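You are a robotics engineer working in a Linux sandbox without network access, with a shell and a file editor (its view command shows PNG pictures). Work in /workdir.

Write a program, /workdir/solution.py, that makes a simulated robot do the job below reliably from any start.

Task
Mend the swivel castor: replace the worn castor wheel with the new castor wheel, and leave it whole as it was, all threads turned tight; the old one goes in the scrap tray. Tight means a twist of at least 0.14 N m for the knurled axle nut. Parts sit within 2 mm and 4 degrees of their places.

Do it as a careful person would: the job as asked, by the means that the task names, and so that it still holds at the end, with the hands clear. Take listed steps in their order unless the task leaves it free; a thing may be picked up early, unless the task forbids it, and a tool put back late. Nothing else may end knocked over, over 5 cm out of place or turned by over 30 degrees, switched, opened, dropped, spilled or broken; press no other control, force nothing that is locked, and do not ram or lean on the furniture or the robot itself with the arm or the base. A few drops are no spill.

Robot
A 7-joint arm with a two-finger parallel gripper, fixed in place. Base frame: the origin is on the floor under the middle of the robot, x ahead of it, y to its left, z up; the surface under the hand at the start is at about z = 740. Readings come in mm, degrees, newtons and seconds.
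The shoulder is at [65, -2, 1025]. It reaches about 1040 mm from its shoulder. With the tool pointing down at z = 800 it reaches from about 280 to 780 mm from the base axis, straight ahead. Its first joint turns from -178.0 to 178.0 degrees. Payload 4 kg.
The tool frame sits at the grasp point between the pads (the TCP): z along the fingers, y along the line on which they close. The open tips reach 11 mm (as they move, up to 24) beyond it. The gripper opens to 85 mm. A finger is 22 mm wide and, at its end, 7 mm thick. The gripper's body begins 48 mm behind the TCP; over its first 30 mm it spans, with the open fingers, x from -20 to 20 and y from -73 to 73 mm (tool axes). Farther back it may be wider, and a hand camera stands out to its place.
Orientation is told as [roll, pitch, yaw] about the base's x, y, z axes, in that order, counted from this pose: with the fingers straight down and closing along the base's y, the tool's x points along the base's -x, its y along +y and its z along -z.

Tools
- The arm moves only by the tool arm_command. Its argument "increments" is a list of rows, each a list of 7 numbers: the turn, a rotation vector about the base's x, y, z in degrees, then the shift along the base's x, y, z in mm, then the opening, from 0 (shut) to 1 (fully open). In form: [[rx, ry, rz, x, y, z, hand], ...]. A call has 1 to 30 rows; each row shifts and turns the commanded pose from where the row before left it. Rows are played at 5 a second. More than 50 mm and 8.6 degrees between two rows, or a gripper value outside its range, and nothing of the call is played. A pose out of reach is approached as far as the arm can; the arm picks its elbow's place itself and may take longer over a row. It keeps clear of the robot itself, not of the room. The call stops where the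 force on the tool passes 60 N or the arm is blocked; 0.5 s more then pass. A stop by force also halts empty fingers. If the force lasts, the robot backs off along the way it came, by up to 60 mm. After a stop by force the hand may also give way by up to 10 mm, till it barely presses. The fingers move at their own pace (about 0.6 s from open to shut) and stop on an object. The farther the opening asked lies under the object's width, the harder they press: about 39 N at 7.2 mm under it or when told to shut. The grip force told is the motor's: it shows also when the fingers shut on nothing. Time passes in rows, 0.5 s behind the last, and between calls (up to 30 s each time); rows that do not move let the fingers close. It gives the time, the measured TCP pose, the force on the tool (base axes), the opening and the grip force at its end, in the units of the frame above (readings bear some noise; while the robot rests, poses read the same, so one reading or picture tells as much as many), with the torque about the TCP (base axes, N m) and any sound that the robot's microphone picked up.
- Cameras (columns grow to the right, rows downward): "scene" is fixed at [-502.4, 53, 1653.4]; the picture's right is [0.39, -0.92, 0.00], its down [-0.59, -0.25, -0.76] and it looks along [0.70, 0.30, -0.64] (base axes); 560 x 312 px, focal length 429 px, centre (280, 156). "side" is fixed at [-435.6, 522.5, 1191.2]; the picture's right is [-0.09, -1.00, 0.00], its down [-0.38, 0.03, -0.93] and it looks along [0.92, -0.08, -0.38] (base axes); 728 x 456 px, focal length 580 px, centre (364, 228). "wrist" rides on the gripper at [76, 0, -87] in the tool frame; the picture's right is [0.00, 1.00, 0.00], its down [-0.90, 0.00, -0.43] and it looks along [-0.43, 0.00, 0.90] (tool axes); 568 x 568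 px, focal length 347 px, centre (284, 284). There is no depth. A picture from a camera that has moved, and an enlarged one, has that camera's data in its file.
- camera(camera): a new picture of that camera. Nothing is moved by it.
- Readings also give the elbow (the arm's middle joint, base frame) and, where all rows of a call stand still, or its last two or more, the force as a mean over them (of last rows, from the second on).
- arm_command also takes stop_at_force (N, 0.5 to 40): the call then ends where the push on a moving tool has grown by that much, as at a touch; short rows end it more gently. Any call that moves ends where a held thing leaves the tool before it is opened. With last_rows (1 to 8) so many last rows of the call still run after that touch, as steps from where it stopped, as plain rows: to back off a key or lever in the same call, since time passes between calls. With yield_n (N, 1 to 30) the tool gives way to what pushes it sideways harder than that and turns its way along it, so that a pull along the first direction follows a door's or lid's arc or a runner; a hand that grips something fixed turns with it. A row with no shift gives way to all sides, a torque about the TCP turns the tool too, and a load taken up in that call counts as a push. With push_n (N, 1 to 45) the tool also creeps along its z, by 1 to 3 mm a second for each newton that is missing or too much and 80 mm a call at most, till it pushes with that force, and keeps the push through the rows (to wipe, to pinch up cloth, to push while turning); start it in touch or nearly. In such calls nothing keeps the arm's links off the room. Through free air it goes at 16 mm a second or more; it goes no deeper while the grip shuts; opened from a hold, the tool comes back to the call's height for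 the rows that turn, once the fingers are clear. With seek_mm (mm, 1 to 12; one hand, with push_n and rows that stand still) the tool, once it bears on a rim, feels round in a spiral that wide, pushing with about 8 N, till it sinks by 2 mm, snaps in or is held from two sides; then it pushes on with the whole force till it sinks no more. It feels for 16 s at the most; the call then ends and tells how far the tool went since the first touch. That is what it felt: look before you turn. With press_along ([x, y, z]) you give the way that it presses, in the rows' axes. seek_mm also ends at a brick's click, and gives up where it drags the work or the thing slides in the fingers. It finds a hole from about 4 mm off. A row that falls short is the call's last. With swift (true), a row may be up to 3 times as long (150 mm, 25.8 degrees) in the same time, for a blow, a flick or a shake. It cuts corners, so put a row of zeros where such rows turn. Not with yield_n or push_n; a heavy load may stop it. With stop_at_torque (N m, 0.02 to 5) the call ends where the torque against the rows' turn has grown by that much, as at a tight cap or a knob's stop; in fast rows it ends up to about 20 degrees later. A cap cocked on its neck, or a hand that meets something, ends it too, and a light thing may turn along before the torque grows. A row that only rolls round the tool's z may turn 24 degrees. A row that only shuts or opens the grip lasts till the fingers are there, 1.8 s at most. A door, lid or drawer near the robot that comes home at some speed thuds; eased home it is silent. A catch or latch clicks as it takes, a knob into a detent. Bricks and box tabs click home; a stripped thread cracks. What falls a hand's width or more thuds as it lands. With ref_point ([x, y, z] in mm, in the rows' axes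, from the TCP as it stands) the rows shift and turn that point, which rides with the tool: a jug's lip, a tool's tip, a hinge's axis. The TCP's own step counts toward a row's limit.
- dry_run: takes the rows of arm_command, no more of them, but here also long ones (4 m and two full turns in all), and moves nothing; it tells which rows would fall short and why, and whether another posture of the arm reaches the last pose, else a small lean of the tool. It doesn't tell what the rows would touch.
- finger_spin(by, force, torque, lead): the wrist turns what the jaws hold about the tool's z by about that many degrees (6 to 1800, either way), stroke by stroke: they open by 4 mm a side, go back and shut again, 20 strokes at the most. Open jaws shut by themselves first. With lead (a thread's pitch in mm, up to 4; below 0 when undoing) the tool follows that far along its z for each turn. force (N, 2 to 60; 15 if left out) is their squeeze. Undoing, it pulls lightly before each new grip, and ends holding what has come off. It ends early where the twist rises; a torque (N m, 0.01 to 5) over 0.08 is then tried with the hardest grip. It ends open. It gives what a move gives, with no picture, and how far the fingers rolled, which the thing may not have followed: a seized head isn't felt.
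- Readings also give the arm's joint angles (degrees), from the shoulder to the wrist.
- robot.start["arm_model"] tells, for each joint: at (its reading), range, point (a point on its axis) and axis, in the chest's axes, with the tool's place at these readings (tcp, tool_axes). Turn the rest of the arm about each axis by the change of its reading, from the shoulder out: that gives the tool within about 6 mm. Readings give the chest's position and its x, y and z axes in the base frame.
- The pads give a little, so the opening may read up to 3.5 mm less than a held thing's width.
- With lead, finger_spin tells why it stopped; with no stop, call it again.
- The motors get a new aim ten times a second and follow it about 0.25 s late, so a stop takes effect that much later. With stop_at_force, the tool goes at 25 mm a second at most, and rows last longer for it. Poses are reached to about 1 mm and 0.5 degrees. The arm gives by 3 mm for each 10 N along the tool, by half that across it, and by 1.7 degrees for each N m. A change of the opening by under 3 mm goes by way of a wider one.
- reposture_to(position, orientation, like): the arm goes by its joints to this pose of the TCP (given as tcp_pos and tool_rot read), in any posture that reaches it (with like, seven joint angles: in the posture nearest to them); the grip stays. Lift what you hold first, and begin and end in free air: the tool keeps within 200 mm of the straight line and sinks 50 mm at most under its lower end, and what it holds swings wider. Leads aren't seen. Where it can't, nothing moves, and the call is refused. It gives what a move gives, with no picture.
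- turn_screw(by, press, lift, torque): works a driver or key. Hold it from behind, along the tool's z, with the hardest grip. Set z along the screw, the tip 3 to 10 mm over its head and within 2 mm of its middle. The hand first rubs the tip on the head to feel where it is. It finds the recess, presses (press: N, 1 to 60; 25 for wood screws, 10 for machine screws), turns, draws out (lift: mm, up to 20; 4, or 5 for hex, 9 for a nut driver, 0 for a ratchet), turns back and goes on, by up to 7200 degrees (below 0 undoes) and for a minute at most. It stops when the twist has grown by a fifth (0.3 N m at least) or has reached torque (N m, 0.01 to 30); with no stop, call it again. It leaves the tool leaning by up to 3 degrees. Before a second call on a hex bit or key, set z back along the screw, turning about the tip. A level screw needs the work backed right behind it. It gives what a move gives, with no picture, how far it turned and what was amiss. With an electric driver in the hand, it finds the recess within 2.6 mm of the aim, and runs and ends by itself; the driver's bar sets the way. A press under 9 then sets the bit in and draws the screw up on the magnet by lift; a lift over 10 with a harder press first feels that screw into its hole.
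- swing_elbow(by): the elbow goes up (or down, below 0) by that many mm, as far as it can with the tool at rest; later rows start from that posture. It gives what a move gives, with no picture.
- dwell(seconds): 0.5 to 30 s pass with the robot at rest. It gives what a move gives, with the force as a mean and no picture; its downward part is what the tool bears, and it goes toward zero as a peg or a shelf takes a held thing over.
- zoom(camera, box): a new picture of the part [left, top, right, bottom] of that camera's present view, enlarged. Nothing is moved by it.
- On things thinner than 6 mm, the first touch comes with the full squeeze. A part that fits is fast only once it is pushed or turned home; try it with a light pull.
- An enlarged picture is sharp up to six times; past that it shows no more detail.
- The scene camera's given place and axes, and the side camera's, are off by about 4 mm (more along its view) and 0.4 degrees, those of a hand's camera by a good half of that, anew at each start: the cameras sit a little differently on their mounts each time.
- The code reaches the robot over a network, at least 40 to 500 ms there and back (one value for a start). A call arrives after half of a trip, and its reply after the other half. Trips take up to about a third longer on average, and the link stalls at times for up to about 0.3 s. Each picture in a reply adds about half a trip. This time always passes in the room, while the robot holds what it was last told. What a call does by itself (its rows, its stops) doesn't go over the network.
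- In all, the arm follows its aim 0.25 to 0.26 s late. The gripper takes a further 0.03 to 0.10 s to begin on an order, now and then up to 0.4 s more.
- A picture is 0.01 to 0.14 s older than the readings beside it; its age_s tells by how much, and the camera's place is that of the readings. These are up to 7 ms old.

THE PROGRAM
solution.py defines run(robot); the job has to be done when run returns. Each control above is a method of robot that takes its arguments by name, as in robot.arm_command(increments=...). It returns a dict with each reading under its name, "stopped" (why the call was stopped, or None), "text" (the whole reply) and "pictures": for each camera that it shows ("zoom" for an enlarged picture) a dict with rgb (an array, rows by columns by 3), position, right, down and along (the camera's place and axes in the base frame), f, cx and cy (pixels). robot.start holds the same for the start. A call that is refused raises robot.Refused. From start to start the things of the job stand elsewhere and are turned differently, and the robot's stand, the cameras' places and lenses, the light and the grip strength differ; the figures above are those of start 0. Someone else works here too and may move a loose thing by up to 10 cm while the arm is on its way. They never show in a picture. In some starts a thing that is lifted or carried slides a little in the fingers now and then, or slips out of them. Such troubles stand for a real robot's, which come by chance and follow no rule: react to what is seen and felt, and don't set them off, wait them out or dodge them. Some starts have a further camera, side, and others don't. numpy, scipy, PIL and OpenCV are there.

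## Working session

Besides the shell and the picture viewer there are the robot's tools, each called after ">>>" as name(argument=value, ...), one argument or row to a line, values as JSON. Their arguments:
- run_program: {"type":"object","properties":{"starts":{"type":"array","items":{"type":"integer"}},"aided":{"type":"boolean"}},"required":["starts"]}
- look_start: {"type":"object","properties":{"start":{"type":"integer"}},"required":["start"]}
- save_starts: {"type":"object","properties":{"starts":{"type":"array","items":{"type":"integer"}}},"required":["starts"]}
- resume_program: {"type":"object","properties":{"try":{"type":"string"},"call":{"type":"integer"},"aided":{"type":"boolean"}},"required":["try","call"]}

Start 0 reads:
clock: 0.0
tcp_pos: [205.6, 408.8, 1047.3]
tool_rot: [0.0, 0.0, 0.0]
contact_force: [-0.9, -1.3, -0.5]
torque: [0.0, 0.01, 0.02]
gripper_width: 85.1
finger_force: 0.2
joint angles: [69.6, 17.6, -0.8, 85.1, 0.3, 77.3, 109.5]
elbow: [111.2, 119.2, 1428.6]
chest position: [0.2, 0.0, 1024.8]
chest axes: [[1.0, 0.0, 0.0], [0.0, 1.0, 0.0], [0.0, 0.0, 1.0]]
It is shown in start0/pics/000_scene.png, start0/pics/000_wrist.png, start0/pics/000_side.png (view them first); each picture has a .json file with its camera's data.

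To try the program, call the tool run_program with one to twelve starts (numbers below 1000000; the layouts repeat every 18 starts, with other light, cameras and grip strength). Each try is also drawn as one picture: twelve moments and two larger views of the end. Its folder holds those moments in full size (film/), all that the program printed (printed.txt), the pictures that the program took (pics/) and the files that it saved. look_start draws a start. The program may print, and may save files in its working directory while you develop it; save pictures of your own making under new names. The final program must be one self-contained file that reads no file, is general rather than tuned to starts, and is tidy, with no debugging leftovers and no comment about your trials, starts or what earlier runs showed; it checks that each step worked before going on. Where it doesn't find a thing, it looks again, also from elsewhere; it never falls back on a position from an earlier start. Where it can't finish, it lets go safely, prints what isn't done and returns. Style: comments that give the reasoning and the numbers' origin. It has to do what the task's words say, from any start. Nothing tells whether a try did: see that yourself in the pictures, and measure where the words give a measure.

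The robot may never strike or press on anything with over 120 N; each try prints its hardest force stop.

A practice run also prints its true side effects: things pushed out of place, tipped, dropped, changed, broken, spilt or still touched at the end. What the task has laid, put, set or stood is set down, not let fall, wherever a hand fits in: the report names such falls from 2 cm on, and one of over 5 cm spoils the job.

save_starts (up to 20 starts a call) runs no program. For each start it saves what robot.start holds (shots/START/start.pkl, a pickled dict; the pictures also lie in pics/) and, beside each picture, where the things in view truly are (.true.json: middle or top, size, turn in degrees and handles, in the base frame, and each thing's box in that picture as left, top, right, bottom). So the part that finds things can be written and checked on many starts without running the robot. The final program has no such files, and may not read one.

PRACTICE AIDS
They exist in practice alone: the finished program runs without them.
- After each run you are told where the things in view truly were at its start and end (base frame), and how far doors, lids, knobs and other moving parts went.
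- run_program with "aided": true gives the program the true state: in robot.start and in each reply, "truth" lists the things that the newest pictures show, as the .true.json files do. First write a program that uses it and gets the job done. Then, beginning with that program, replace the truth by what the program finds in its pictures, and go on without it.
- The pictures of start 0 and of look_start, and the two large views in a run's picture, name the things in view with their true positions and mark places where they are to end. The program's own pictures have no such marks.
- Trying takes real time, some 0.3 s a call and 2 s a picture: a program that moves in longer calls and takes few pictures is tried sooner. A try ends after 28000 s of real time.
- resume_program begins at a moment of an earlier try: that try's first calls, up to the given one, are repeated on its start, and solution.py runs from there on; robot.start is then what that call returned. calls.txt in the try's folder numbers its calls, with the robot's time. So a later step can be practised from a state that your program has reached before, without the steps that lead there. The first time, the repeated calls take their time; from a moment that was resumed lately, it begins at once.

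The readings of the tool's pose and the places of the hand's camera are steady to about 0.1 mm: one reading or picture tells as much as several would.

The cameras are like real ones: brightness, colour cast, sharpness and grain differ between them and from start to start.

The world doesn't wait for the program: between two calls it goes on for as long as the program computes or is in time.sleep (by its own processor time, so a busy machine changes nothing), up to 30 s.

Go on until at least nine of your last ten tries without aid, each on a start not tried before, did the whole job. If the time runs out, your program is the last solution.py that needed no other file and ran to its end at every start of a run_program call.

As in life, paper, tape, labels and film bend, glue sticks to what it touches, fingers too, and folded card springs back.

```bash
cd /workdir; ls -laR . | head -50; cat start0/pics/*.json; nproc; free -g
```

```text
.:
total 16
drwxr-xr-x  4 agent agent 4096 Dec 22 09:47 .
drwxr-xr-x 22 root  root  4096 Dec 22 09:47 ..
drwxr-xr-x  2 agent agent 4096 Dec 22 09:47 pics
drwxr-xr-x  3 agent agent 4096 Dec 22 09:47 start0

./pics:
total 8
drwxr-xr-x 2 agent agent 4096 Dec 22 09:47 .
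drwxr-xr-x 4 agent agent 4096 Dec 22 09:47 ..

./start0:
total 12
drwxr-xr-x 3 agent agent 4096 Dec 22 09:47 .
drwxr-xr-x 4 agent agent 4096 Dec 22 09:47 ..
drwxr-xr-x 2 agent agent 4096 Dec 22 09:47 pics

./start0/pics:
total 1020
drwxr-xr-x 2 agent agent   4096 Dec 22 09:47 .
drwxr-xr-x 3 agent agent   4096 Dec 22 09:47 ..
-rw-r--r-- 1 agent agent    196 Jan  1  1970 000_scene.json
-rw-r--r-- 1 agent agent 231602 Jan  1  1970 000_scene.png
-rw-r--r-- 1 agent agent    197 Jan  1  1970 000_side.json
-rw-r--r-- 1 agent agent 385739 Jan  1  1970 000_side.png
-rw-r--r-- 1 agent agent    192 Jan  1  1970 000_wrist.json
-rw-r--r-- 1 agent agent 400971 Jan  1  1970 000_wrist.png
{"position": [-502.4, 53.0, 1653.4], "right": [0.3882, -0.9216, 0.0], "down": [-0.5938, -0.2502, -0.7647], "along": [0.7047, 0.2969, -0.6444], "f": 428.6, "cx": 280.0, "cy": 156.0, "age_s": 0.048}{"position": [-435.6, 522.5, 1191.2], "right": [-0.0908, -0.9959, 0.0], "down": [-0.3766, 0.0343, -0.9257], "along": [0.9219, -0.084, -0.3782], "f": 580.1, "cx": 364.0, "cy": 228.0, "age_s": 0.074}{"position": [130.2, 410.3, 1133.5], "right": [-0.0014, 1.0, 0.001], "down": [0.9032, 0.0008, 0.4292], "along": [0.4292, 0.0015, -0.9032], "f": 346.6, "cx": 284.0, "cy": 284.0, "age_s": 0.043}2
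               total        used        free      shared  buff/cache   available
Mem:               3           0           3           0           0           3
Swap:              0           0           0
```

View /workdir/start0/pics/000_scene.png

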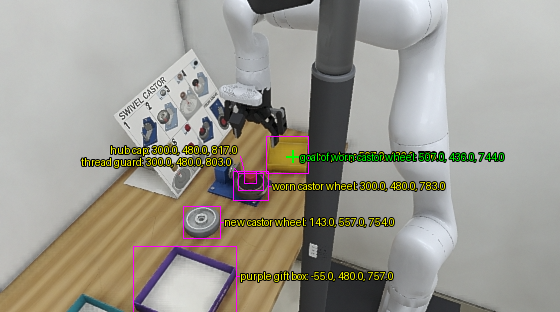

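View /workdir/start0/pics/000_wrist.png

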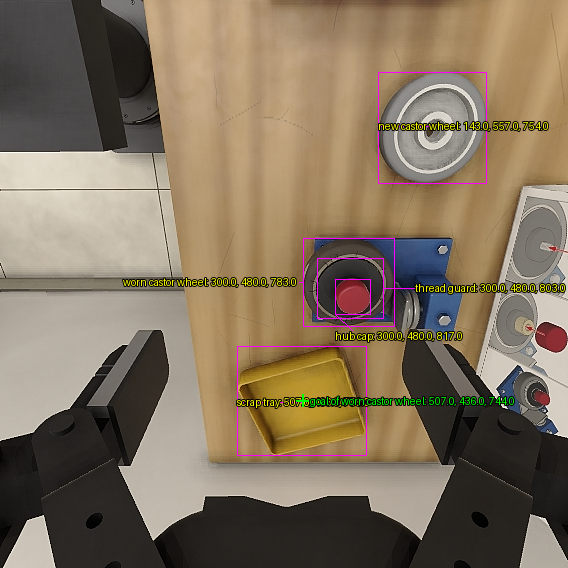

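View /workdir/start0/pics/000_side.png

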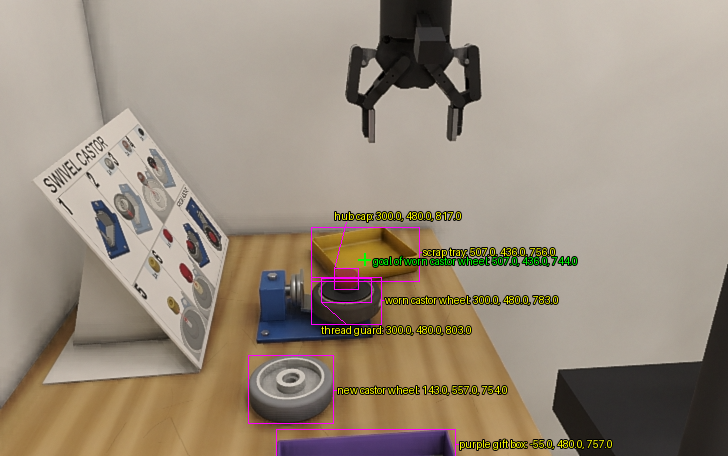

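>>> save_starts(
  starts=[0,1,2,3,4,5,6,7,8,9,10,11,12,13,14,15,16,17],
)

```text
shots/0: start.pkl, pics/000_scene.true.json, pics/000_wrist.true.json, pics/000_side.true.json
shots/1: start.pkl, pics/000_scene.true.json, pics/000_wrist.true.json, pics/000_side.true.json
shots/2: start.pkl, pics/000_scene.true.json, pics/000_wrist.true.json, pics/000_side.true.json
shots/3: start.pkl, pics/000_scene.true.json, pics/000_wrist.true.json, pics/000_side.true.json
shots/4: start.pkl, pics/000_scene.true.json, pics/000_wrist.true.json, pics/000_side.true.json
shots/5: start.pkl, pics/000_scene.true.json, pics/000_wrist.true.json, pics/000_side.true.json
shots/6: start.pkl, pics/000_scene.true.json, pics/000_wrist.true.json, pics/000_side.true.json
shots/7: start.pkl, pics/000_scene.true.json, pics/000_wrist.true.json, pics/000_side.true.json
shots/8: start.pkl, pics/000_scene.true.json, pics/000_wrist.true.json, pics/000_side.true.json
shots/9: start.pkl, pics/000_scene.true.json, pics/000_wrist.true.json, pics/000_side.true.json
shots/10: start.pkl, pics/000_scene.true.json, pics/000_wrist.true.json, pics/000_side.true.json
shots/11: start.pkl, pics/000_scene.true.json, pics/000_wrist.true.json, pics/000_side.true.json
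shots/12: start.pkl, pics/000_scene.true.json, pics/000_wrist.true.json, pics/000_side.true.json
shots/13: start.pkl, pics/000_scene.true.json, pics/000_wrist.true.json, pics/000_side.true.json
shots/14: start.pkl, pics/000_scene.true.json, pics/000_wrist.true.json, pics/000_side.true.json
shots/15: start.pkl, pics/000_scene.true.json, pics/000_wrist.true.json, pics/000_side.true.json
shots/16: start.pkl, pics/000_scene.true.json, pics/000_wrist.true.json, pics/000_side.true.json
shots/17: start.pkl, pics/000_scene.true.json, pics/000_wrist.true.json, pics/000_side.true.json
```

```bash
cd /workdir; ls -R shots | head -30; ls pics | head; python3 -c "
import pickle
d=pickle.load(open('shots/0/start.pkl','rb'))
for k,v in d.items():
    if k!='pictures': print(k,':',v)
"; cat shots/0/pics/*wrist*.true.json; python3 -V; python3 -c "import cv2,scipy,numpy;print(cv2.__version__,scipy.__version__,numpy.__version__)"; pip list 2>/dev/null
```

```text
shots:
0
1
10
11
12
13
14
15
16
17
2
3
4
5
6
7
8
9

shots/0:
pics
start.pkl

shots/0/pics:
000_scene.json
000_scene.png
000_scene.true.json
000_side.json
000_side.png
stopped : None
text : clock: 0.0
tcp_pos: [205.6, 408.8, 1047.3]
tool_rot: [0.0, 0.0, 0.0]
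contact_force: [-0.9, -1.3, -0.5]
torque: [0.0, 0.01, 0.02]
gripper_width: 85.1
finger_force: 0.2
joint angles: [69.6, 17.6, -0.8, 85.1, 0.3, 77.3, 109.5]
elbow: [111.2, 119.2, 1428.6]
chest position: [0.2, 0.0, 1024.8]
chest axes: [[1.0, 0.0, 0.0], [0.0, 1.0, 0.0], [0.0, 0.0, 1.0]]
clock : 0.0
tcp_pos : [205.6, 408.8, 1047.3]
tool_rot : [0.0, 0.0, 0.0]
contact_force : [-0.9, -1.3, -0.5]
torque : [0.0, 0.01, 0.02]
gripper_width : 85.1
finger_force : 0.2
joint angles : [69.6, 17.6, -0.8, 85.1, 0.3, 77.3, 109.5]
elbow : [111.2, 119.2, 1428.6]
chest position : [0.2, 0.0, 1024.8]
chest axes : [[1.0, 0.0, 0.0], [0.0, 1.0, 0.0], [0.0, 0.0, 1.0]]
arm_model : {'at': [69.62, 17.64, -0.84, 85.07, 0.26, 77.29, 109.52], 'range': [[-175.0, 175.0], [-126.0, 126.0], [-175.0, 175.0], [2.0, 145.0], [-175.0, 175.0], [-117.0, 117.0], [-175.0, 175.0]], 'point': [[60.0, 0.0, -128.4], [65.0, -1.9, 0.0], [93.2, 55.7, 200.5], [109.4, 117.6, 401.0], [171.4, 311.3, 355.2], [205.7, 408.8, 331.9], [205.6, 408.9, 164.4]], 'axis': [[0.0, 0.0, 1.0], [-0.9374, 0.3482, 0.0], [-0.1055, -0.2841, -0.953], [-0.9422, 0.3352, 0.0044], [-0.326, -0.9194, 0.22], [-0.9425, 0.3342, 0.0], [0.0, 0.0, 1.0]], 'slides': [False, False, False, False, False, False, False], 'tcp': [205.6, 408.9, 22.4], 'tool_axes': [[-1.0, 0.0, 0.0], [0.0, 1.0, 0.0], [0.0, 0.0, -1.0]]}
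{"time_s": 0.0, "things": [{"name": "new castor wheel", "centre": [143.0, 557.0, 754.0], "size": [101.0, 101.0, 28.0], "yaw": -125.0, "tilt": 0, "foot_top_z": [740.0, 768.0], "box": [378, 72, 486, 183]}, {"name": "thread guard", "centre": [300.0, 480.0, 803.0], "size": [72.0, 72.0, 10.0], "yaw": 0.0, "tilt": 0, "foot_top_z": [798.0, 808.0], "box": [317, 258, 383, 318]}, {"name": "hub cap", "centre": [300.0, 480.0, 817.0], "size": [34.0, 34.0, 18.0], "yaw": 0.0, "tilt": 0, "foot_top_z": [808.0, 826.0], "box": [335, 279, 370, 314]}, {"name": "worn castor wheel", "centre": [300.0, 480.0, 783.0], "size": [101.0, 101.0, 28.0], "yaw": 0.0, "tilt": 0, "foot_top_z": [769.0, 797.0], "box": [303, 238, 394, 326]}, {"name": "castor scrap", "top": [507.0, 436.0, 744.0], "size": [144.0, 144.0], "yaw": 19.0}, {"name": "purple gift box", "centre": [-55.0, 480.0, 757.0], "size": [174.0, 174.0, 35.0], "yaw": 0.0, "tilt": 0, "foot_top_z": [740.0, 775.0]}, {"name": "scrap tray", "centre": [507.0, 436.0, 756.0], "size": [150.0, 150.0, 32.0], "yaw": 19.0, "tilt": 0, "foot_top_z": [740.0, 772.0], "box": [237, 346, 366, 455]}]}Python 3.13.15
4.12.0 1.16.1 2.3.5
```

```bash
cd /workdir; python3 -c "
import pickle,json,glob
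for s in range(18):
    d=pickle.load(open(f'shots/{s}/start.pkl','rb'))
    print('==',s,d['tcp_pos'],d['tool_rot'],d['joint angles'],d['chest position'],{k:(v['rgb'].shape,round(v['f']),v['position']) for k,v in d['pictures'].items()})
    T={}
    for f in glob.glob(f'shots/{s}/pics/*.true.json'):
        for t in json.load(open(f))['things']:
            T.setdefault(t['name'],t)
    for n,t in sorted(T.items()):
        print('   ',n,t.get('centre',t.get('top')),t['size'],t['yaw'],t.get('foot_top_z'), [k for k in t if k not in ('name','centre','top','size','yaw','tilt','foot_top_z','box')])
"
python3 -c "
from PIL import Image
import glob
for cam,w,h in (('wrist',400,400),('scene',560,312),('side',560,350)):
  for part in range(2):
    M=Image.new('RGB',(w*3,h*3))
    for i in range(9):
        s=part*9+i
        try: M.paste(Image.open(f'/workdir/shots/{s}/pics/000_{cam}.png').resize((w,h)),((i%3)*w,(i//3)*h))
        except Exception as e: print(e)
    M.save(f'/tmp/m_{cam}{part}.png')
"
```

```text
== 0 [205.6, 408.8, 1047.3] [0.0, 0.0, 0.0] [69.6, 17.6, -0.8, 85.1, 0.3, 77.3, 109.5] [0.2, 0.0, 1024.8] {'scene': ((312, 560, 3), 429, array([-502.4,   53. , 1653.4])), 'wrist': ((568, 568, 3), 347, array([ 130.2,  410.3, 1133.5])), 'side': ((456, 728, 3), 580, array([-435.6,  522.5, 1191.2]))}
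    castor scrap [507.0, 436.0, 744.0] [144.0, 144.0] 19.0 None []
    hub cap [300.0, 480.0, 817.0] [34.0, 34.0, 18.0] 0.0 [808.0, 826.0] []
    new castor wheel [143.0, 557.0, 754.0] [101.0, 101.0, 28.0] -125.0 [740.0, 768.0] []
    purple gift box [-55.0, 480.0, 757.0] [174.0, 174.0, 35.0] 0.0 [740.0, 775.0] []
    scrap tray [507.0, 436.0, 756.0] [150.0, 150.0, 32.0] 19.0 [740.0, 772.0] []
    thread guard [300.0, 480.0, 803.0] [72.0, 72.0, 10.0] 0.0 [798.0, 808.0] []
    worn castor wheel [300.0, 480.0, 783.0] [101.0, 101.0, 28.0] 0.0 [769.0, 797.0] []
== 1 [406.1, 215.3, 1109.8] [0.0, 0.0, 0.0] [14.9, 14.3, -22.6, 79.4, 5.5, 87.4, 142.9] [0.1, -0.0, 1024.9] {'scene': ((312, 560, 3), 413, array([ 447.2,  566.7, 1478. ])), 'wrist': ((568, 568, 3), 347, array([ 331. ,  216.7, 1196.2])), 'side': ((456, 728, 3), 626, array([-120.3,  748. , 1392.6]))}
    castor scrap [723.0, -283.0, 744.0] [144.0, 144.0] -105.0 None []
    hub cap [680.0, -50.0, 817.0] [34.0, 34.0, 18.0] -90.0 [808.0, 826.0] []
    new castor wheel [690.0, 96.0, 754.0] [101.0, 101.0, 28.0] -31.0 [740.0, 768.0] []
    thread guard [680.0, -50.0, 803.0] [72.0, 72.0, 10.0] -90.0 [798.0, 808.0] []
    worn castor wheel [680.0, -50.0, 783.0] [101.0, 101.0, 28.0] -90.0 [769.0, 797.0] []
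== 2 [446.8, 109.9, 1119.2] [0.0, -0.1, 0.0] [-26.3, 22.0, -63.6, 78.0, 19.6, 91.6, 145.1] [-0.0, 0.2, 1024.6] {'scene': ((312, 560, 3), 429, array([ 201.4,  426.7, 1538.8])), 'wrist': ((568, 568, 3), 347, array([ 370.6,  111.1, 1205.6])), 'side': ((456, 728, 3), 626, array([   3.1,  970.9, 1221.1]))}
    castor scrap [570.0, -200.0, 744.0] [144.0, 144.0] -97.0 None []
    hub cap [530.0, 0.0, 817.0] [34.0, 34.0, 18.0] -90.0 [808.0, 826.0] []
    new castor wheel [412.0, -46.0, 754.0] [101.0, 101.0, 28.0] -79.0 [740.0, 768.0] []
    thread guard [530.0, 0.0, 803.0] [72.0, 72.0, 10.0] -90.0 [798.0, 808.0] []
    worn castor wheel [530.0, 0.0, 783.0] [101.0, 101.0, 28.0] -90.0 [769.0, 797.0] []
== 3 [454.4, 68.9, 1070.2] [0.0, 0.0, 0.0] [-34.0, 23.6, -64.7, 86.3, 21.4, 83.6, 148.8] [0.1, 0.0, 1024.8] {'scene': ((312, 560, 3), 404, array([ 262.5,  488.5, 1368.8])), 'wrist': ((568, 568, 3), 347, array([ 379.8,   68.7, 1156.9])), 'side': ((456, 728, 3), 626, array([-113.8, 1232.7, 1333.1]))}
    castor scrap [749.0, -172.0, 744.0] [144.0, 144.0] -97.0 None []
    hub cap [730.0, 0.0, 817.0] [34.0, 34.0, 18.0] -90.0 [808.0, 826.0] []
    new castor wheel [665.0, 132.0, 754.0] [101.0, 101.0, 28.0] 95.0 [740.0, 768.0] []
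    thread guard [730.0, 0.0, 803.0] [72.0, 72.0, 10.0] -90.0 [798.0, 808.0] []
    worn castor wheel [730.0, 0.0, 783.0] [101.0, 101.0, 28.0] -90.0 [769.0, 797.0] []
== 4 [436.7, 143.8, 1059.9] [0.0, 0.0, 0.0] [-21.6, 23.6, -62.2, 87.4, 21.0, 81.7, 138.3] [0.0, -0.0, 1024.6] {'scene': ((312, 560, 3), 429, array([-385.6, 1004.1, 1809.9])), 'wrist': ((568, 568, 3), 347, array([ 361.6,  144.8, 1146.1])), 'side': ((456, 728, 3), 626, array([ 134.8,  767.4, 1055.9]))}
    castor scrap [561.0, -136.0, 744.0] [144.0, 144.0] -94.0 None []
    hub cap [580.0, 50.0, 817.0] [34.0, 34.0, 18.0] -90.0 [808.0, 826.0] []
    new castor wheel [476.0, 232.0, 754.0] [101.0, 101.0, 28.0] -83.0 [740.0, 768.0] []
    purple gift box [580.0, 405.0, 757.0] [174.0, 174.0, 35.0] -90.0 [740.0, 775.0] []
    scrap tray [561.0, -136.0, 756.0] [150.0, 150.0, 32.0] -94.0 [740.0, 772.0] []
    thread guard [580.0, 50.0, 803.0] [72.0, 72.0, 10.0] -90.0 [798.0, 808.0] []
    worn castor wheel [580.0, 50.0, 783.0] [101.0, 101.0, 28.0] -90.0 [769.0, 797.0] []
== 5 [487.1, -241.2, 1069.0] [0.0, 0.0, 0.0] [-8.8, 26.8, 35.4, 71.2, -15.1, 86.6, -138.0] [0.1, 0.0, 1024.8] {'scene': ((312, 560, 3), 422, array([ 282. ,  655.9, 1463.7])), 'wrist': ((568, 568, 3), 347, array([ 412.3, -242. , 1155.2])), 'side': ((456, 728, 3), 626, array([-452.4, 1154.3, 1550. ]))}
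    castor scrap [678.0, -230.0, 744.0] [144.0, 144.0] -104.0 None []
    hub cap [580.0, 0.0, 817.0] [34.0, 34.0, 18.0] -90.0 [808.0, 826.0] []
    new castor wheel [501.0, 125.0, 754.0] [101.0, 101.0, 28.0] -60.0 [740.0, 768.0] []
    scrap tray [678.0, -230.0, 756.0] [150.0, 150.0, 32.0] -104.0 [740.0, 772.0] []
    thread guard [580.0, 0.0, 803.0] [72.0, 72.0, 10.0] -90.0 [798.0, 808.0] []
    worn castor wheel [580.0, 0.0, 783.0] [101.0, 101.0, 28.0] -90.0 [769.0, 797.0] []
== 6 [451.3, 97.0, 1095.1] [0.0, 0.0, 0.0] [-33.5, 30.3, -79.7, 81.8, 29.8, 91.8, 136.5] [0.0, -0.0, 1024.9] {'scene': ((312, 560, 3), 390, array([ 260.7,  471.6, 1426.3])), 'wrist': ((568, 568, 3), 347, array([ 374.7,   97.3, 1181.7])), 'side': ((456, 728, 3), 626, array([-213.8,  747.2, 1106.9]))}
    castor scrap [600.0, -264.0, 744.0] [144.0, 144.0] -87.0 None []
    hub cap [630.0, -50.0, 817.0] [34.0, 34.0, 18.0] -90.0 [808.0, 826.0] []
    new castor wheel [534.0, 93.0, 754.0] [101.0, 101.0, 28.0] -94.0 [740.0, 768.0] []
    purple gift box [630.0, 305.0, 757.0] [174.0, 174.0, 35.0] -90.0 [740.0, 775.0] []
    thread guard [630.0, -50.0, 803.0] [72.0, 72.0, 10.0] -90.0 [798.0, 808.0] []
    worn castor wheel [630.0, -50.0, 783.0] [101.0, 101.0, 28.0] -90.0 [769.0, 797.0] []
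== 7 [363.0, 252.6, 1057.7] [0.0, 0.0, 0.0] [28.9, 12.7, -13.5, 90.3, 3.0, 77.4, 137.3] [-0.0, -0.1, 1024.8] {'scene': ((312, 560, 3), 429, array([ 655.1,  555.3, 1546. ])), 'wrist': ((568, 568, 3), 347, array([ 286.4,  252.4, 1144.2])), 'side': ((456, 728, 3), 626, array([ 211.9,  763.7, 1121.9]))}
    castor scrap [645.0, -256.0, 744.0] [144.0, 144.0] -91.0 None []
    hub cap [580.0, 0.0, 817.0] [34.0, 34.0, 18.0] -90.0 [808.0, 826.0] []
    new castor wheel [438.0, -3.0, 754.0] [101.0, 101.0, 28.0] 66.0 [740.0, 768.0] []
    purple gift box [580.0, 355.0, 757.0] [174.0, 174.0, 35.0] -90.0 [740.0, 775.0] []
    thread guard [580.0, 0.0, 803.0] [72.0, 72.0, 10.0] -90.0 [798.0, 808.0] []
    worn castor wheel [580.0, 0.0, 783.0] [101.0, 101.0, 28.0] -90.0 [769.0, 797.0] []
== 8 [37.2, 458.2, 1038.3] [0.0, 0.0, 0.0] [91.6, 21.3, -1.5, 81.5, 0.6, 77.3, 86.8] [0.1, -0.2, 1024.9] {'scene': ((312, 560, 3), 389, array([ -52. ,  592.5, 1615.1])), 'wrist': ((568, 568, 3), 347, array([ -37.6,  458.2, 1124.9])), 'side': ((456, 728, 3), 626, array([-611.1,  835.5, 1388.1]))}
    castor scrap [615.0, 339.0, 744.0] [144.0, 144.0] -51.0 None []
    hub cap [410.0, 481.0, 817.0] [34.0, 34.0, 18.0] -45.0 [808.0, 826.0] []
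    new castor wheel [309.0, 571.0, 754.0] [101.0, 101.0, 28.0] -97.0 [740.0, 768.0] []
    purple gift box [159.0, 732.0, 757.0] [174.0, 174.0, 35.0] -45.0 [740.0, 775.0] []
    thread guard [410.0, 481.0, 803.0] [72.0, 72.0, 10.0] -45.0 [798.0, 808.0] []
    worn castor wheel [410.0, 481.0, 783.0] [101.0, 101.0, 28.0] -45.0 [769.0, 797.0] []
== 9 [411.8, -204.7, 1114.6] [0.0, 0.0, 0.0] [-9.1, 13.1, 28.1, 80.0, -6.1, 88.4, -143.2] [0.1, 0.0, 1024.9] {'scene': ((312, 560, 3), 429, array([ 191.7,  875.5, 1611. ])), 'wrist': ((568, 568, 3), 347, array([ 335.8, -205.6, 1201.2])), 'side': ((456, 728, 3), 626, array([-253.1, 1278.4, 1338.5]))}
    castor scrap [638.0, -133.0, 744.0] [144.0, 144.0] -96.0 None []
    hub cap [580.0, 50.0, 817.0] [34.0, 34.0, 18.0] -90.0 [808.0, 826.0] []
    new castor wheel [567.0, 202.0, 754.0] [101.0, 101.0, 28.0] -103.0 [740.0, 768.0] []
    scrap tray [638.0, -133.0, 756.0] [150.0, 150.0, 32.0] -96.0 [740.0, 772.0] []
    thread guard [580.0, 50.0, 803.0] [72.0, 72.0, 10.0] -90.0 [798.0, 808.0] []
    worn castor wheel [580.0, 50.0, 783.0] [101.0, 101.0, 28.0] -90.0 [769.0, 797.0] []
== 10 [421.7, 183.2, 1070.0] [0.0, 0.0, 0.0] [1.8, 16.1, -33.4, 86.0, 8.9, 80.6, 144.4] [-0.0, 0.0, 1025.0] {'scene': ((312, 560, 3), 380, array([-291.5,  515.2, 1410.4])), 'wrist': ((568, 568, 3), 347, array([ 345.4,  184.3, 1156.4])), 'side': ((456, 728, 3), 626, array([-605.4, 1000.7, 1195.9]))}
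    castor scrap [615.0, 363.0, 744.0] [144.0, 144.0] -54.0 None []
    hub cap [410.0, 481.0, 817.0] [34.0, 34.0, 18.0] -45.0 [808.0, 826.0] []
    new castor wheel [226.0, 527.0, 754.0] [101.0, 101.0, 28.0] 110.0 [740.0, 768.0] []
    scrap tray [615.0, 363.0, 756.0] [150.0, 150.0, 32.0] -54.0 [740.0, 772.0] []
    thread guard [410.0, 481.0, 803.0] [72.0, 72.0, 10.0] -45.0 [798.0, 808.0] []
    worn castor wheel [410.0, 481.0, 783.0] [101.0, 101.0, 28.0] -45.0 [769.0, 797.0] []
== 11 [482.1, 251.2, 1038.4] [0.0, 0.0, 0.0] [18.0, 27.2, -20.9, 74.2, 9.5, 80.2, 141.7] [-0.1, -0.0, 1025.0] {'scene': ((312, 560, 3), 412, array([ 571.7,  663.2, 1380.6])), 'wrist': ((568, 568, 3), 347, array([ 407.1,  251. , 1125.1])), 'side': ((456, 728, 3), 626, array([-126.2,  801.9, 1351.8]))}
    castor scrap [659.0, -221.0, 744.0] [144.0, 144.0] -102.0 None []
    hub cap [630.0, 0.0, 817.0] [34.0, 34.0, 18.0] -90.0 [808.0, 826.0] []
    new castor wheel [619.0, 137.0, 754.0] [101.0, 101.0, 28.0] 28.0 [740.0, 768.0] []
    pink gift box [558.0, 555.0, 757.0] [174.0, 174.0, 35.0] -90.0 [740.0, 775.0] []
    purple gift box [630.0, 355.0, 757.0] [174.0, 174.0, 35.0] -90.0 [740.0, 775.0] []
    thread guard [630.0, 0.0, 803.0] [72.0, 72.0, 10.0] -90.0 [798.0, 808.0] []
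    worn castor wheel [630.0, 0.0, 783.0] [101.0, 101.0, 28.0] -90.0 [769.0, 797.0] []
== 12 [525.7, 79.7, 1016.5] [0.0, -0.1, 0.0] [-21.8, 33.2, -54.0, 80.5, 26.8, 79.6, 147.6] [0.2, -0.1, 1024.8] {'scene': ((312, 560, 3), 429, array([-107. ,  581.2, 1499. ])), 'wrist': ((568, 568, 3), 347, array([ 449.6,   78.9, 1103.1])), 'side': ((456, 728, 3), 582, array([ 480.9,  670.3, 1136.3]))}
    castor scrap [649.0, -251.0, 744.0] [144.0, 144.0] -100.0 None []
    hub cap [680.0, -50.0, 817.0] [34.0, 34.0, 18.0] -90.0 [808.0, 826.0] []
    new castor wheel [642.0, 100.0, 754.0] [101.0, 101.0, 28.0] 166.0 [740.0, 768.0] []
    purple gift box [680.0, 305.0, 757.0] [174.0, 174.0, 35.0] -90.0 [740.0, 775.0] []
    scrap tray [649.0, -251.0, 756.0] [150.0, 150.0, 32.0] -100.0 [740.0, 772.0] []
    thread guard [680.0, -50.0, 803.0] [72.0, 72.0, 10.0] -90.0 [798.0, 808.0] []
    worn castor wheel [680.0, -50.0, 783.0] [101.0, 101.0, 28.0] -90.0 [769.0, 797.0] []
== 13 [263.3, 268.8, 1109.7] [0.0, 0.0, 0.0] [52.5, 3.2, -0.2, 91.5, 0.0, 85.3, 127.4] [-0.1, -0.0, 1024.9] {'scene': ((312, 560, 3), 401, array([ 447.6,  527.7, 1635. ])), 'wrist': ((568, 568, 3), 347, array([ 188.6,  268.1, 1196.1])), 'side': ((456, 728, 3), 626, array([ 340.4, 1192.6, 1173. ]))}
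    castor scrap [728.0, -164.0, 744.0] [144.0, 144.0] -73.0 None []
    hub cap [630.0, 50.0, 817.0] [34.0, 34.0, 18.0] -90.0 [808.0, 826.0] []
    new castor wheel [612.0, 202.0, 754.0] [101.0, 101.0, 28.0] -72.0 [740.0, 768.0] []
    thread guard [630.0, 50.0, 803.0] [72.0, 72.0, 10.0] -90.0 [798.0, 808.0] []
    worn castor wheel [630.0, 50.0, 783.0] [101.0, 101.0, 28.0] -90.0 [769.0, 797.0] []
== 14 [499.2, -48.1, 1073.8] [0.0, 0.0, 0.1] [16.4, 19.2, 33.1, 80.5, -10.4, 83.3, -163.5] [-0.1, -0.1, 1024.9] {'scene': ((312, 560, 3), 406, array([ 318.6,  326.7, 1580.1])), 'wrist': ((568, 568, 3), 347, array([ 422.3,  -49.1, 1160.2])), 'side': ((456, 728, 3), 626, array([ 147.8,  948.5, 1222.9]))}
    castor scrap [682.0, -250.0, 744.0] [144.0, 144.0] -65.0 None []
    hub cap [630.0, -50.0, 817.0] [34.0, 34.0, 18.0] -90.0 [808.0, 826.0] []
    new castor wheel [643.0, 105.0, 754.0] [101.0, 101.0, 28.0] 49.0 [740.0, 768.0] []
    scrap tray [682.0, -250.0, 756.0] [150.0, 150.0, 32.0] -65.0 [740.0, 772.0] []
    thread guard [630.0, -50.0, 803.0] [72.0, 72.0, 10.0] -90.0 [798.0, 808.0] []
    worn castor wheel [630.0, -50.0, 783.0] [101.0, 101.0, 28.0] -90.0 [769.0, 797.0] []
== 15 [527.1, -121.2, 1010.3] [0.0, 0.0, 0.1] [12.4, 29.1, 44.1, 81.6, -20.3, 77.4, -147.5] [-0.0, -0.1, 1024.9] {'scene': ((312, 560, 3), 404, array([ 282.8,  626. , 1453.4])), 'wrist': ((568, 568, 3), 347, array([ 452.2, -121.8, 1096.9])), 'side': ((456, 728, 3), 626, array([  37.7, 1387.6, 1564.4]))}
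    castor scrap [692.0, -189.0, 744.0] [144.0, 144.0] -93.0 None []
    hub cap [630.0, 50.0, 817.0] [34.0, 34.0, 18.0] -90.0 [808.0, 826.0] []
    new castor wheel [589.0, 210.0, 754.0] [101.0, 101.0, 28.0] 6.0 [740.0, 768.0] []
    scrap tray [692.0, -189.0, 756.0] [150.0, 150.0, 32.0] -93.0 [740.0, 772.0] []
    thread guard [630.0, 50.0, 803.0] [72.0, 72.0, 10.0] -90.0 [798.0, 808.0] []
    worn castor wheel [630.0, 50.0, 783.0] [101.0, 101.0, 28.0] -90.0 [769.0, 797.0] []
== 16 [404.6, 266.9, 1089.6] [0.0, 0.0, 0.0] [31.2, 17.4, -9.0, 78.0, 2.7, 84.9, 139.9] [-0.2, -0.2, 1025.1] {'scene': ((312, 560, 3), 429, array([ -18.2,  461.7, 1347.4])), 'wrist': ((568, 568, 3), 347, array([ 329.8,  266.7, 1175.9])), 'side': ((456, 728, 3), 626, array([ 172.1, 1100.2, 1205.9]))}
    castor scrap [609.0, -152.0, 744.0] [144.0, 144.0] -111.0 None []
    hub cap [580.0, 50.0, 817.0] [34.0, 34.0, 18.0] -90.0 [808.0, 826.0] []
    new castor wheel [551.0, 188.0, 754.0] [101.0, 101.0, 28.0] 110.0 [740.0, 768.0] []
    purple gift box [580.0, 405.0, 757.0] [174.0, 174.0, 35.0] -90.0 [740.0, 775.0] []
    thread guard [580.0, 50.0, 803.0] [72.0, 72.0, 10.0] -90.0 [798.0, 808.0] []
    worn castor wheel [580.0, 50.0, 783.0] [101.0, 101.0, 28.0] -90.0 [769.0, 797.0] []
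== 17 [458.3, -292.5, 1062.9] [0.0, -0.1, 0.1] [-19.5, 26.5, 28.7, 71.2, -12.5, 85.1, -133.3] [-0.1, -0.2, 1024.8] {'scene': ((312, 560, 3), 411, array([ 306.2,  583.2, 1377.5])), 'wrist': ((568, 568, 3), 347, array([ 383.6, -292.8, 1149.2])), 'side': ((456, 728, 3), 626, array([-289.3, 1152. , 1477.2]))}
    castor scrap [610.0, -261.0, 744.0] [144.0, 144.0] -102.0 None []
    hub cap [630.0, -50.0, 817.0] [34.0, 34.0, 18.0] -90.0 [808.0, 826.0] []
    new castor wheel [520.0, 66.0, 754.0] [101.0, 101.0, 28.0] -115.0 [740.0, 768.0] []
    scrap tray [610.0, -261.0, 756.0] [150.0, 150.0, 32.0] -102.0 [740.0, 772.0] []
    thread guard [630.0, -50.0, 803.0] [72.0, 72.0, 10.0] -90.0 [798.0, 808.0] []
    worn castor wheel [630.0, -50.0, 783.0] [101.0, 101.0, 28.0] -90.0 [769.0, 797.0] []
```

View /tmp/m_wrist0.png

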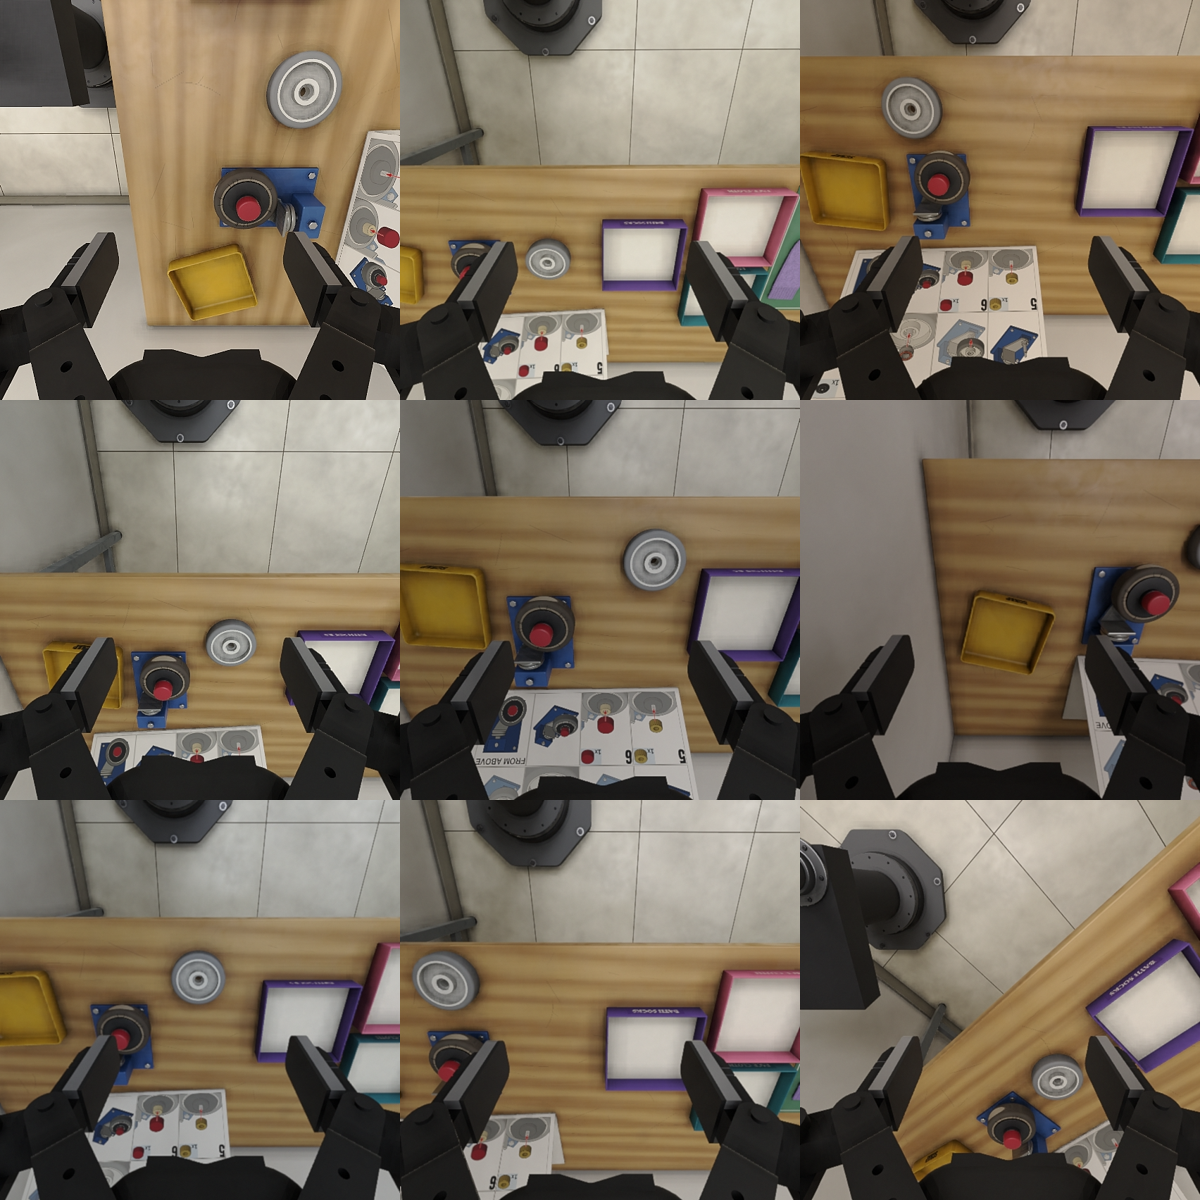

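View /tmp/m_wrist1.png

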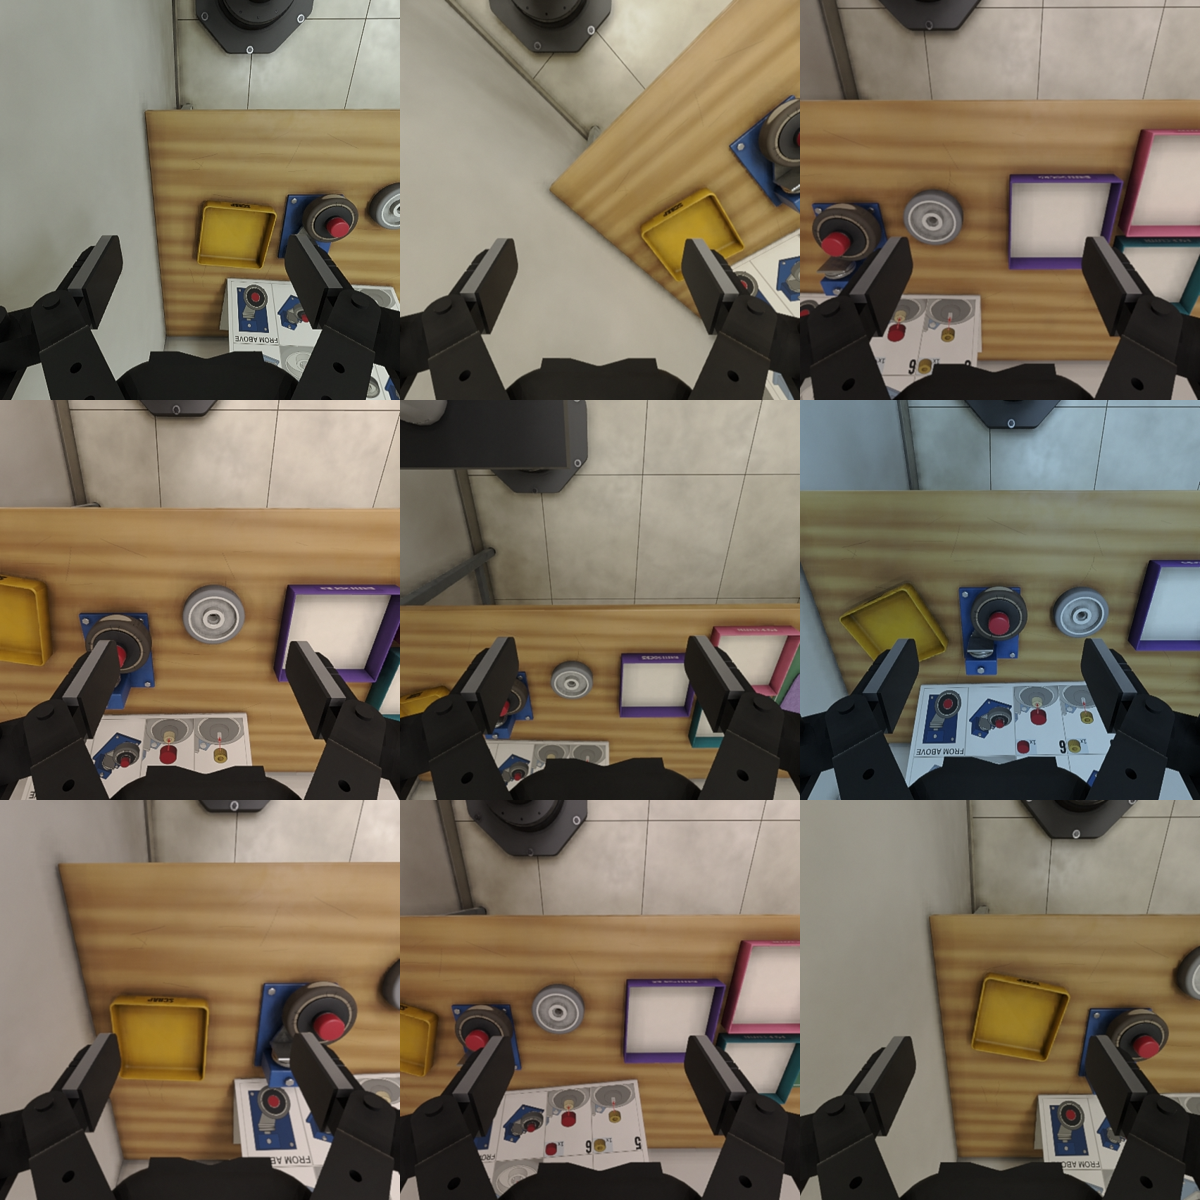

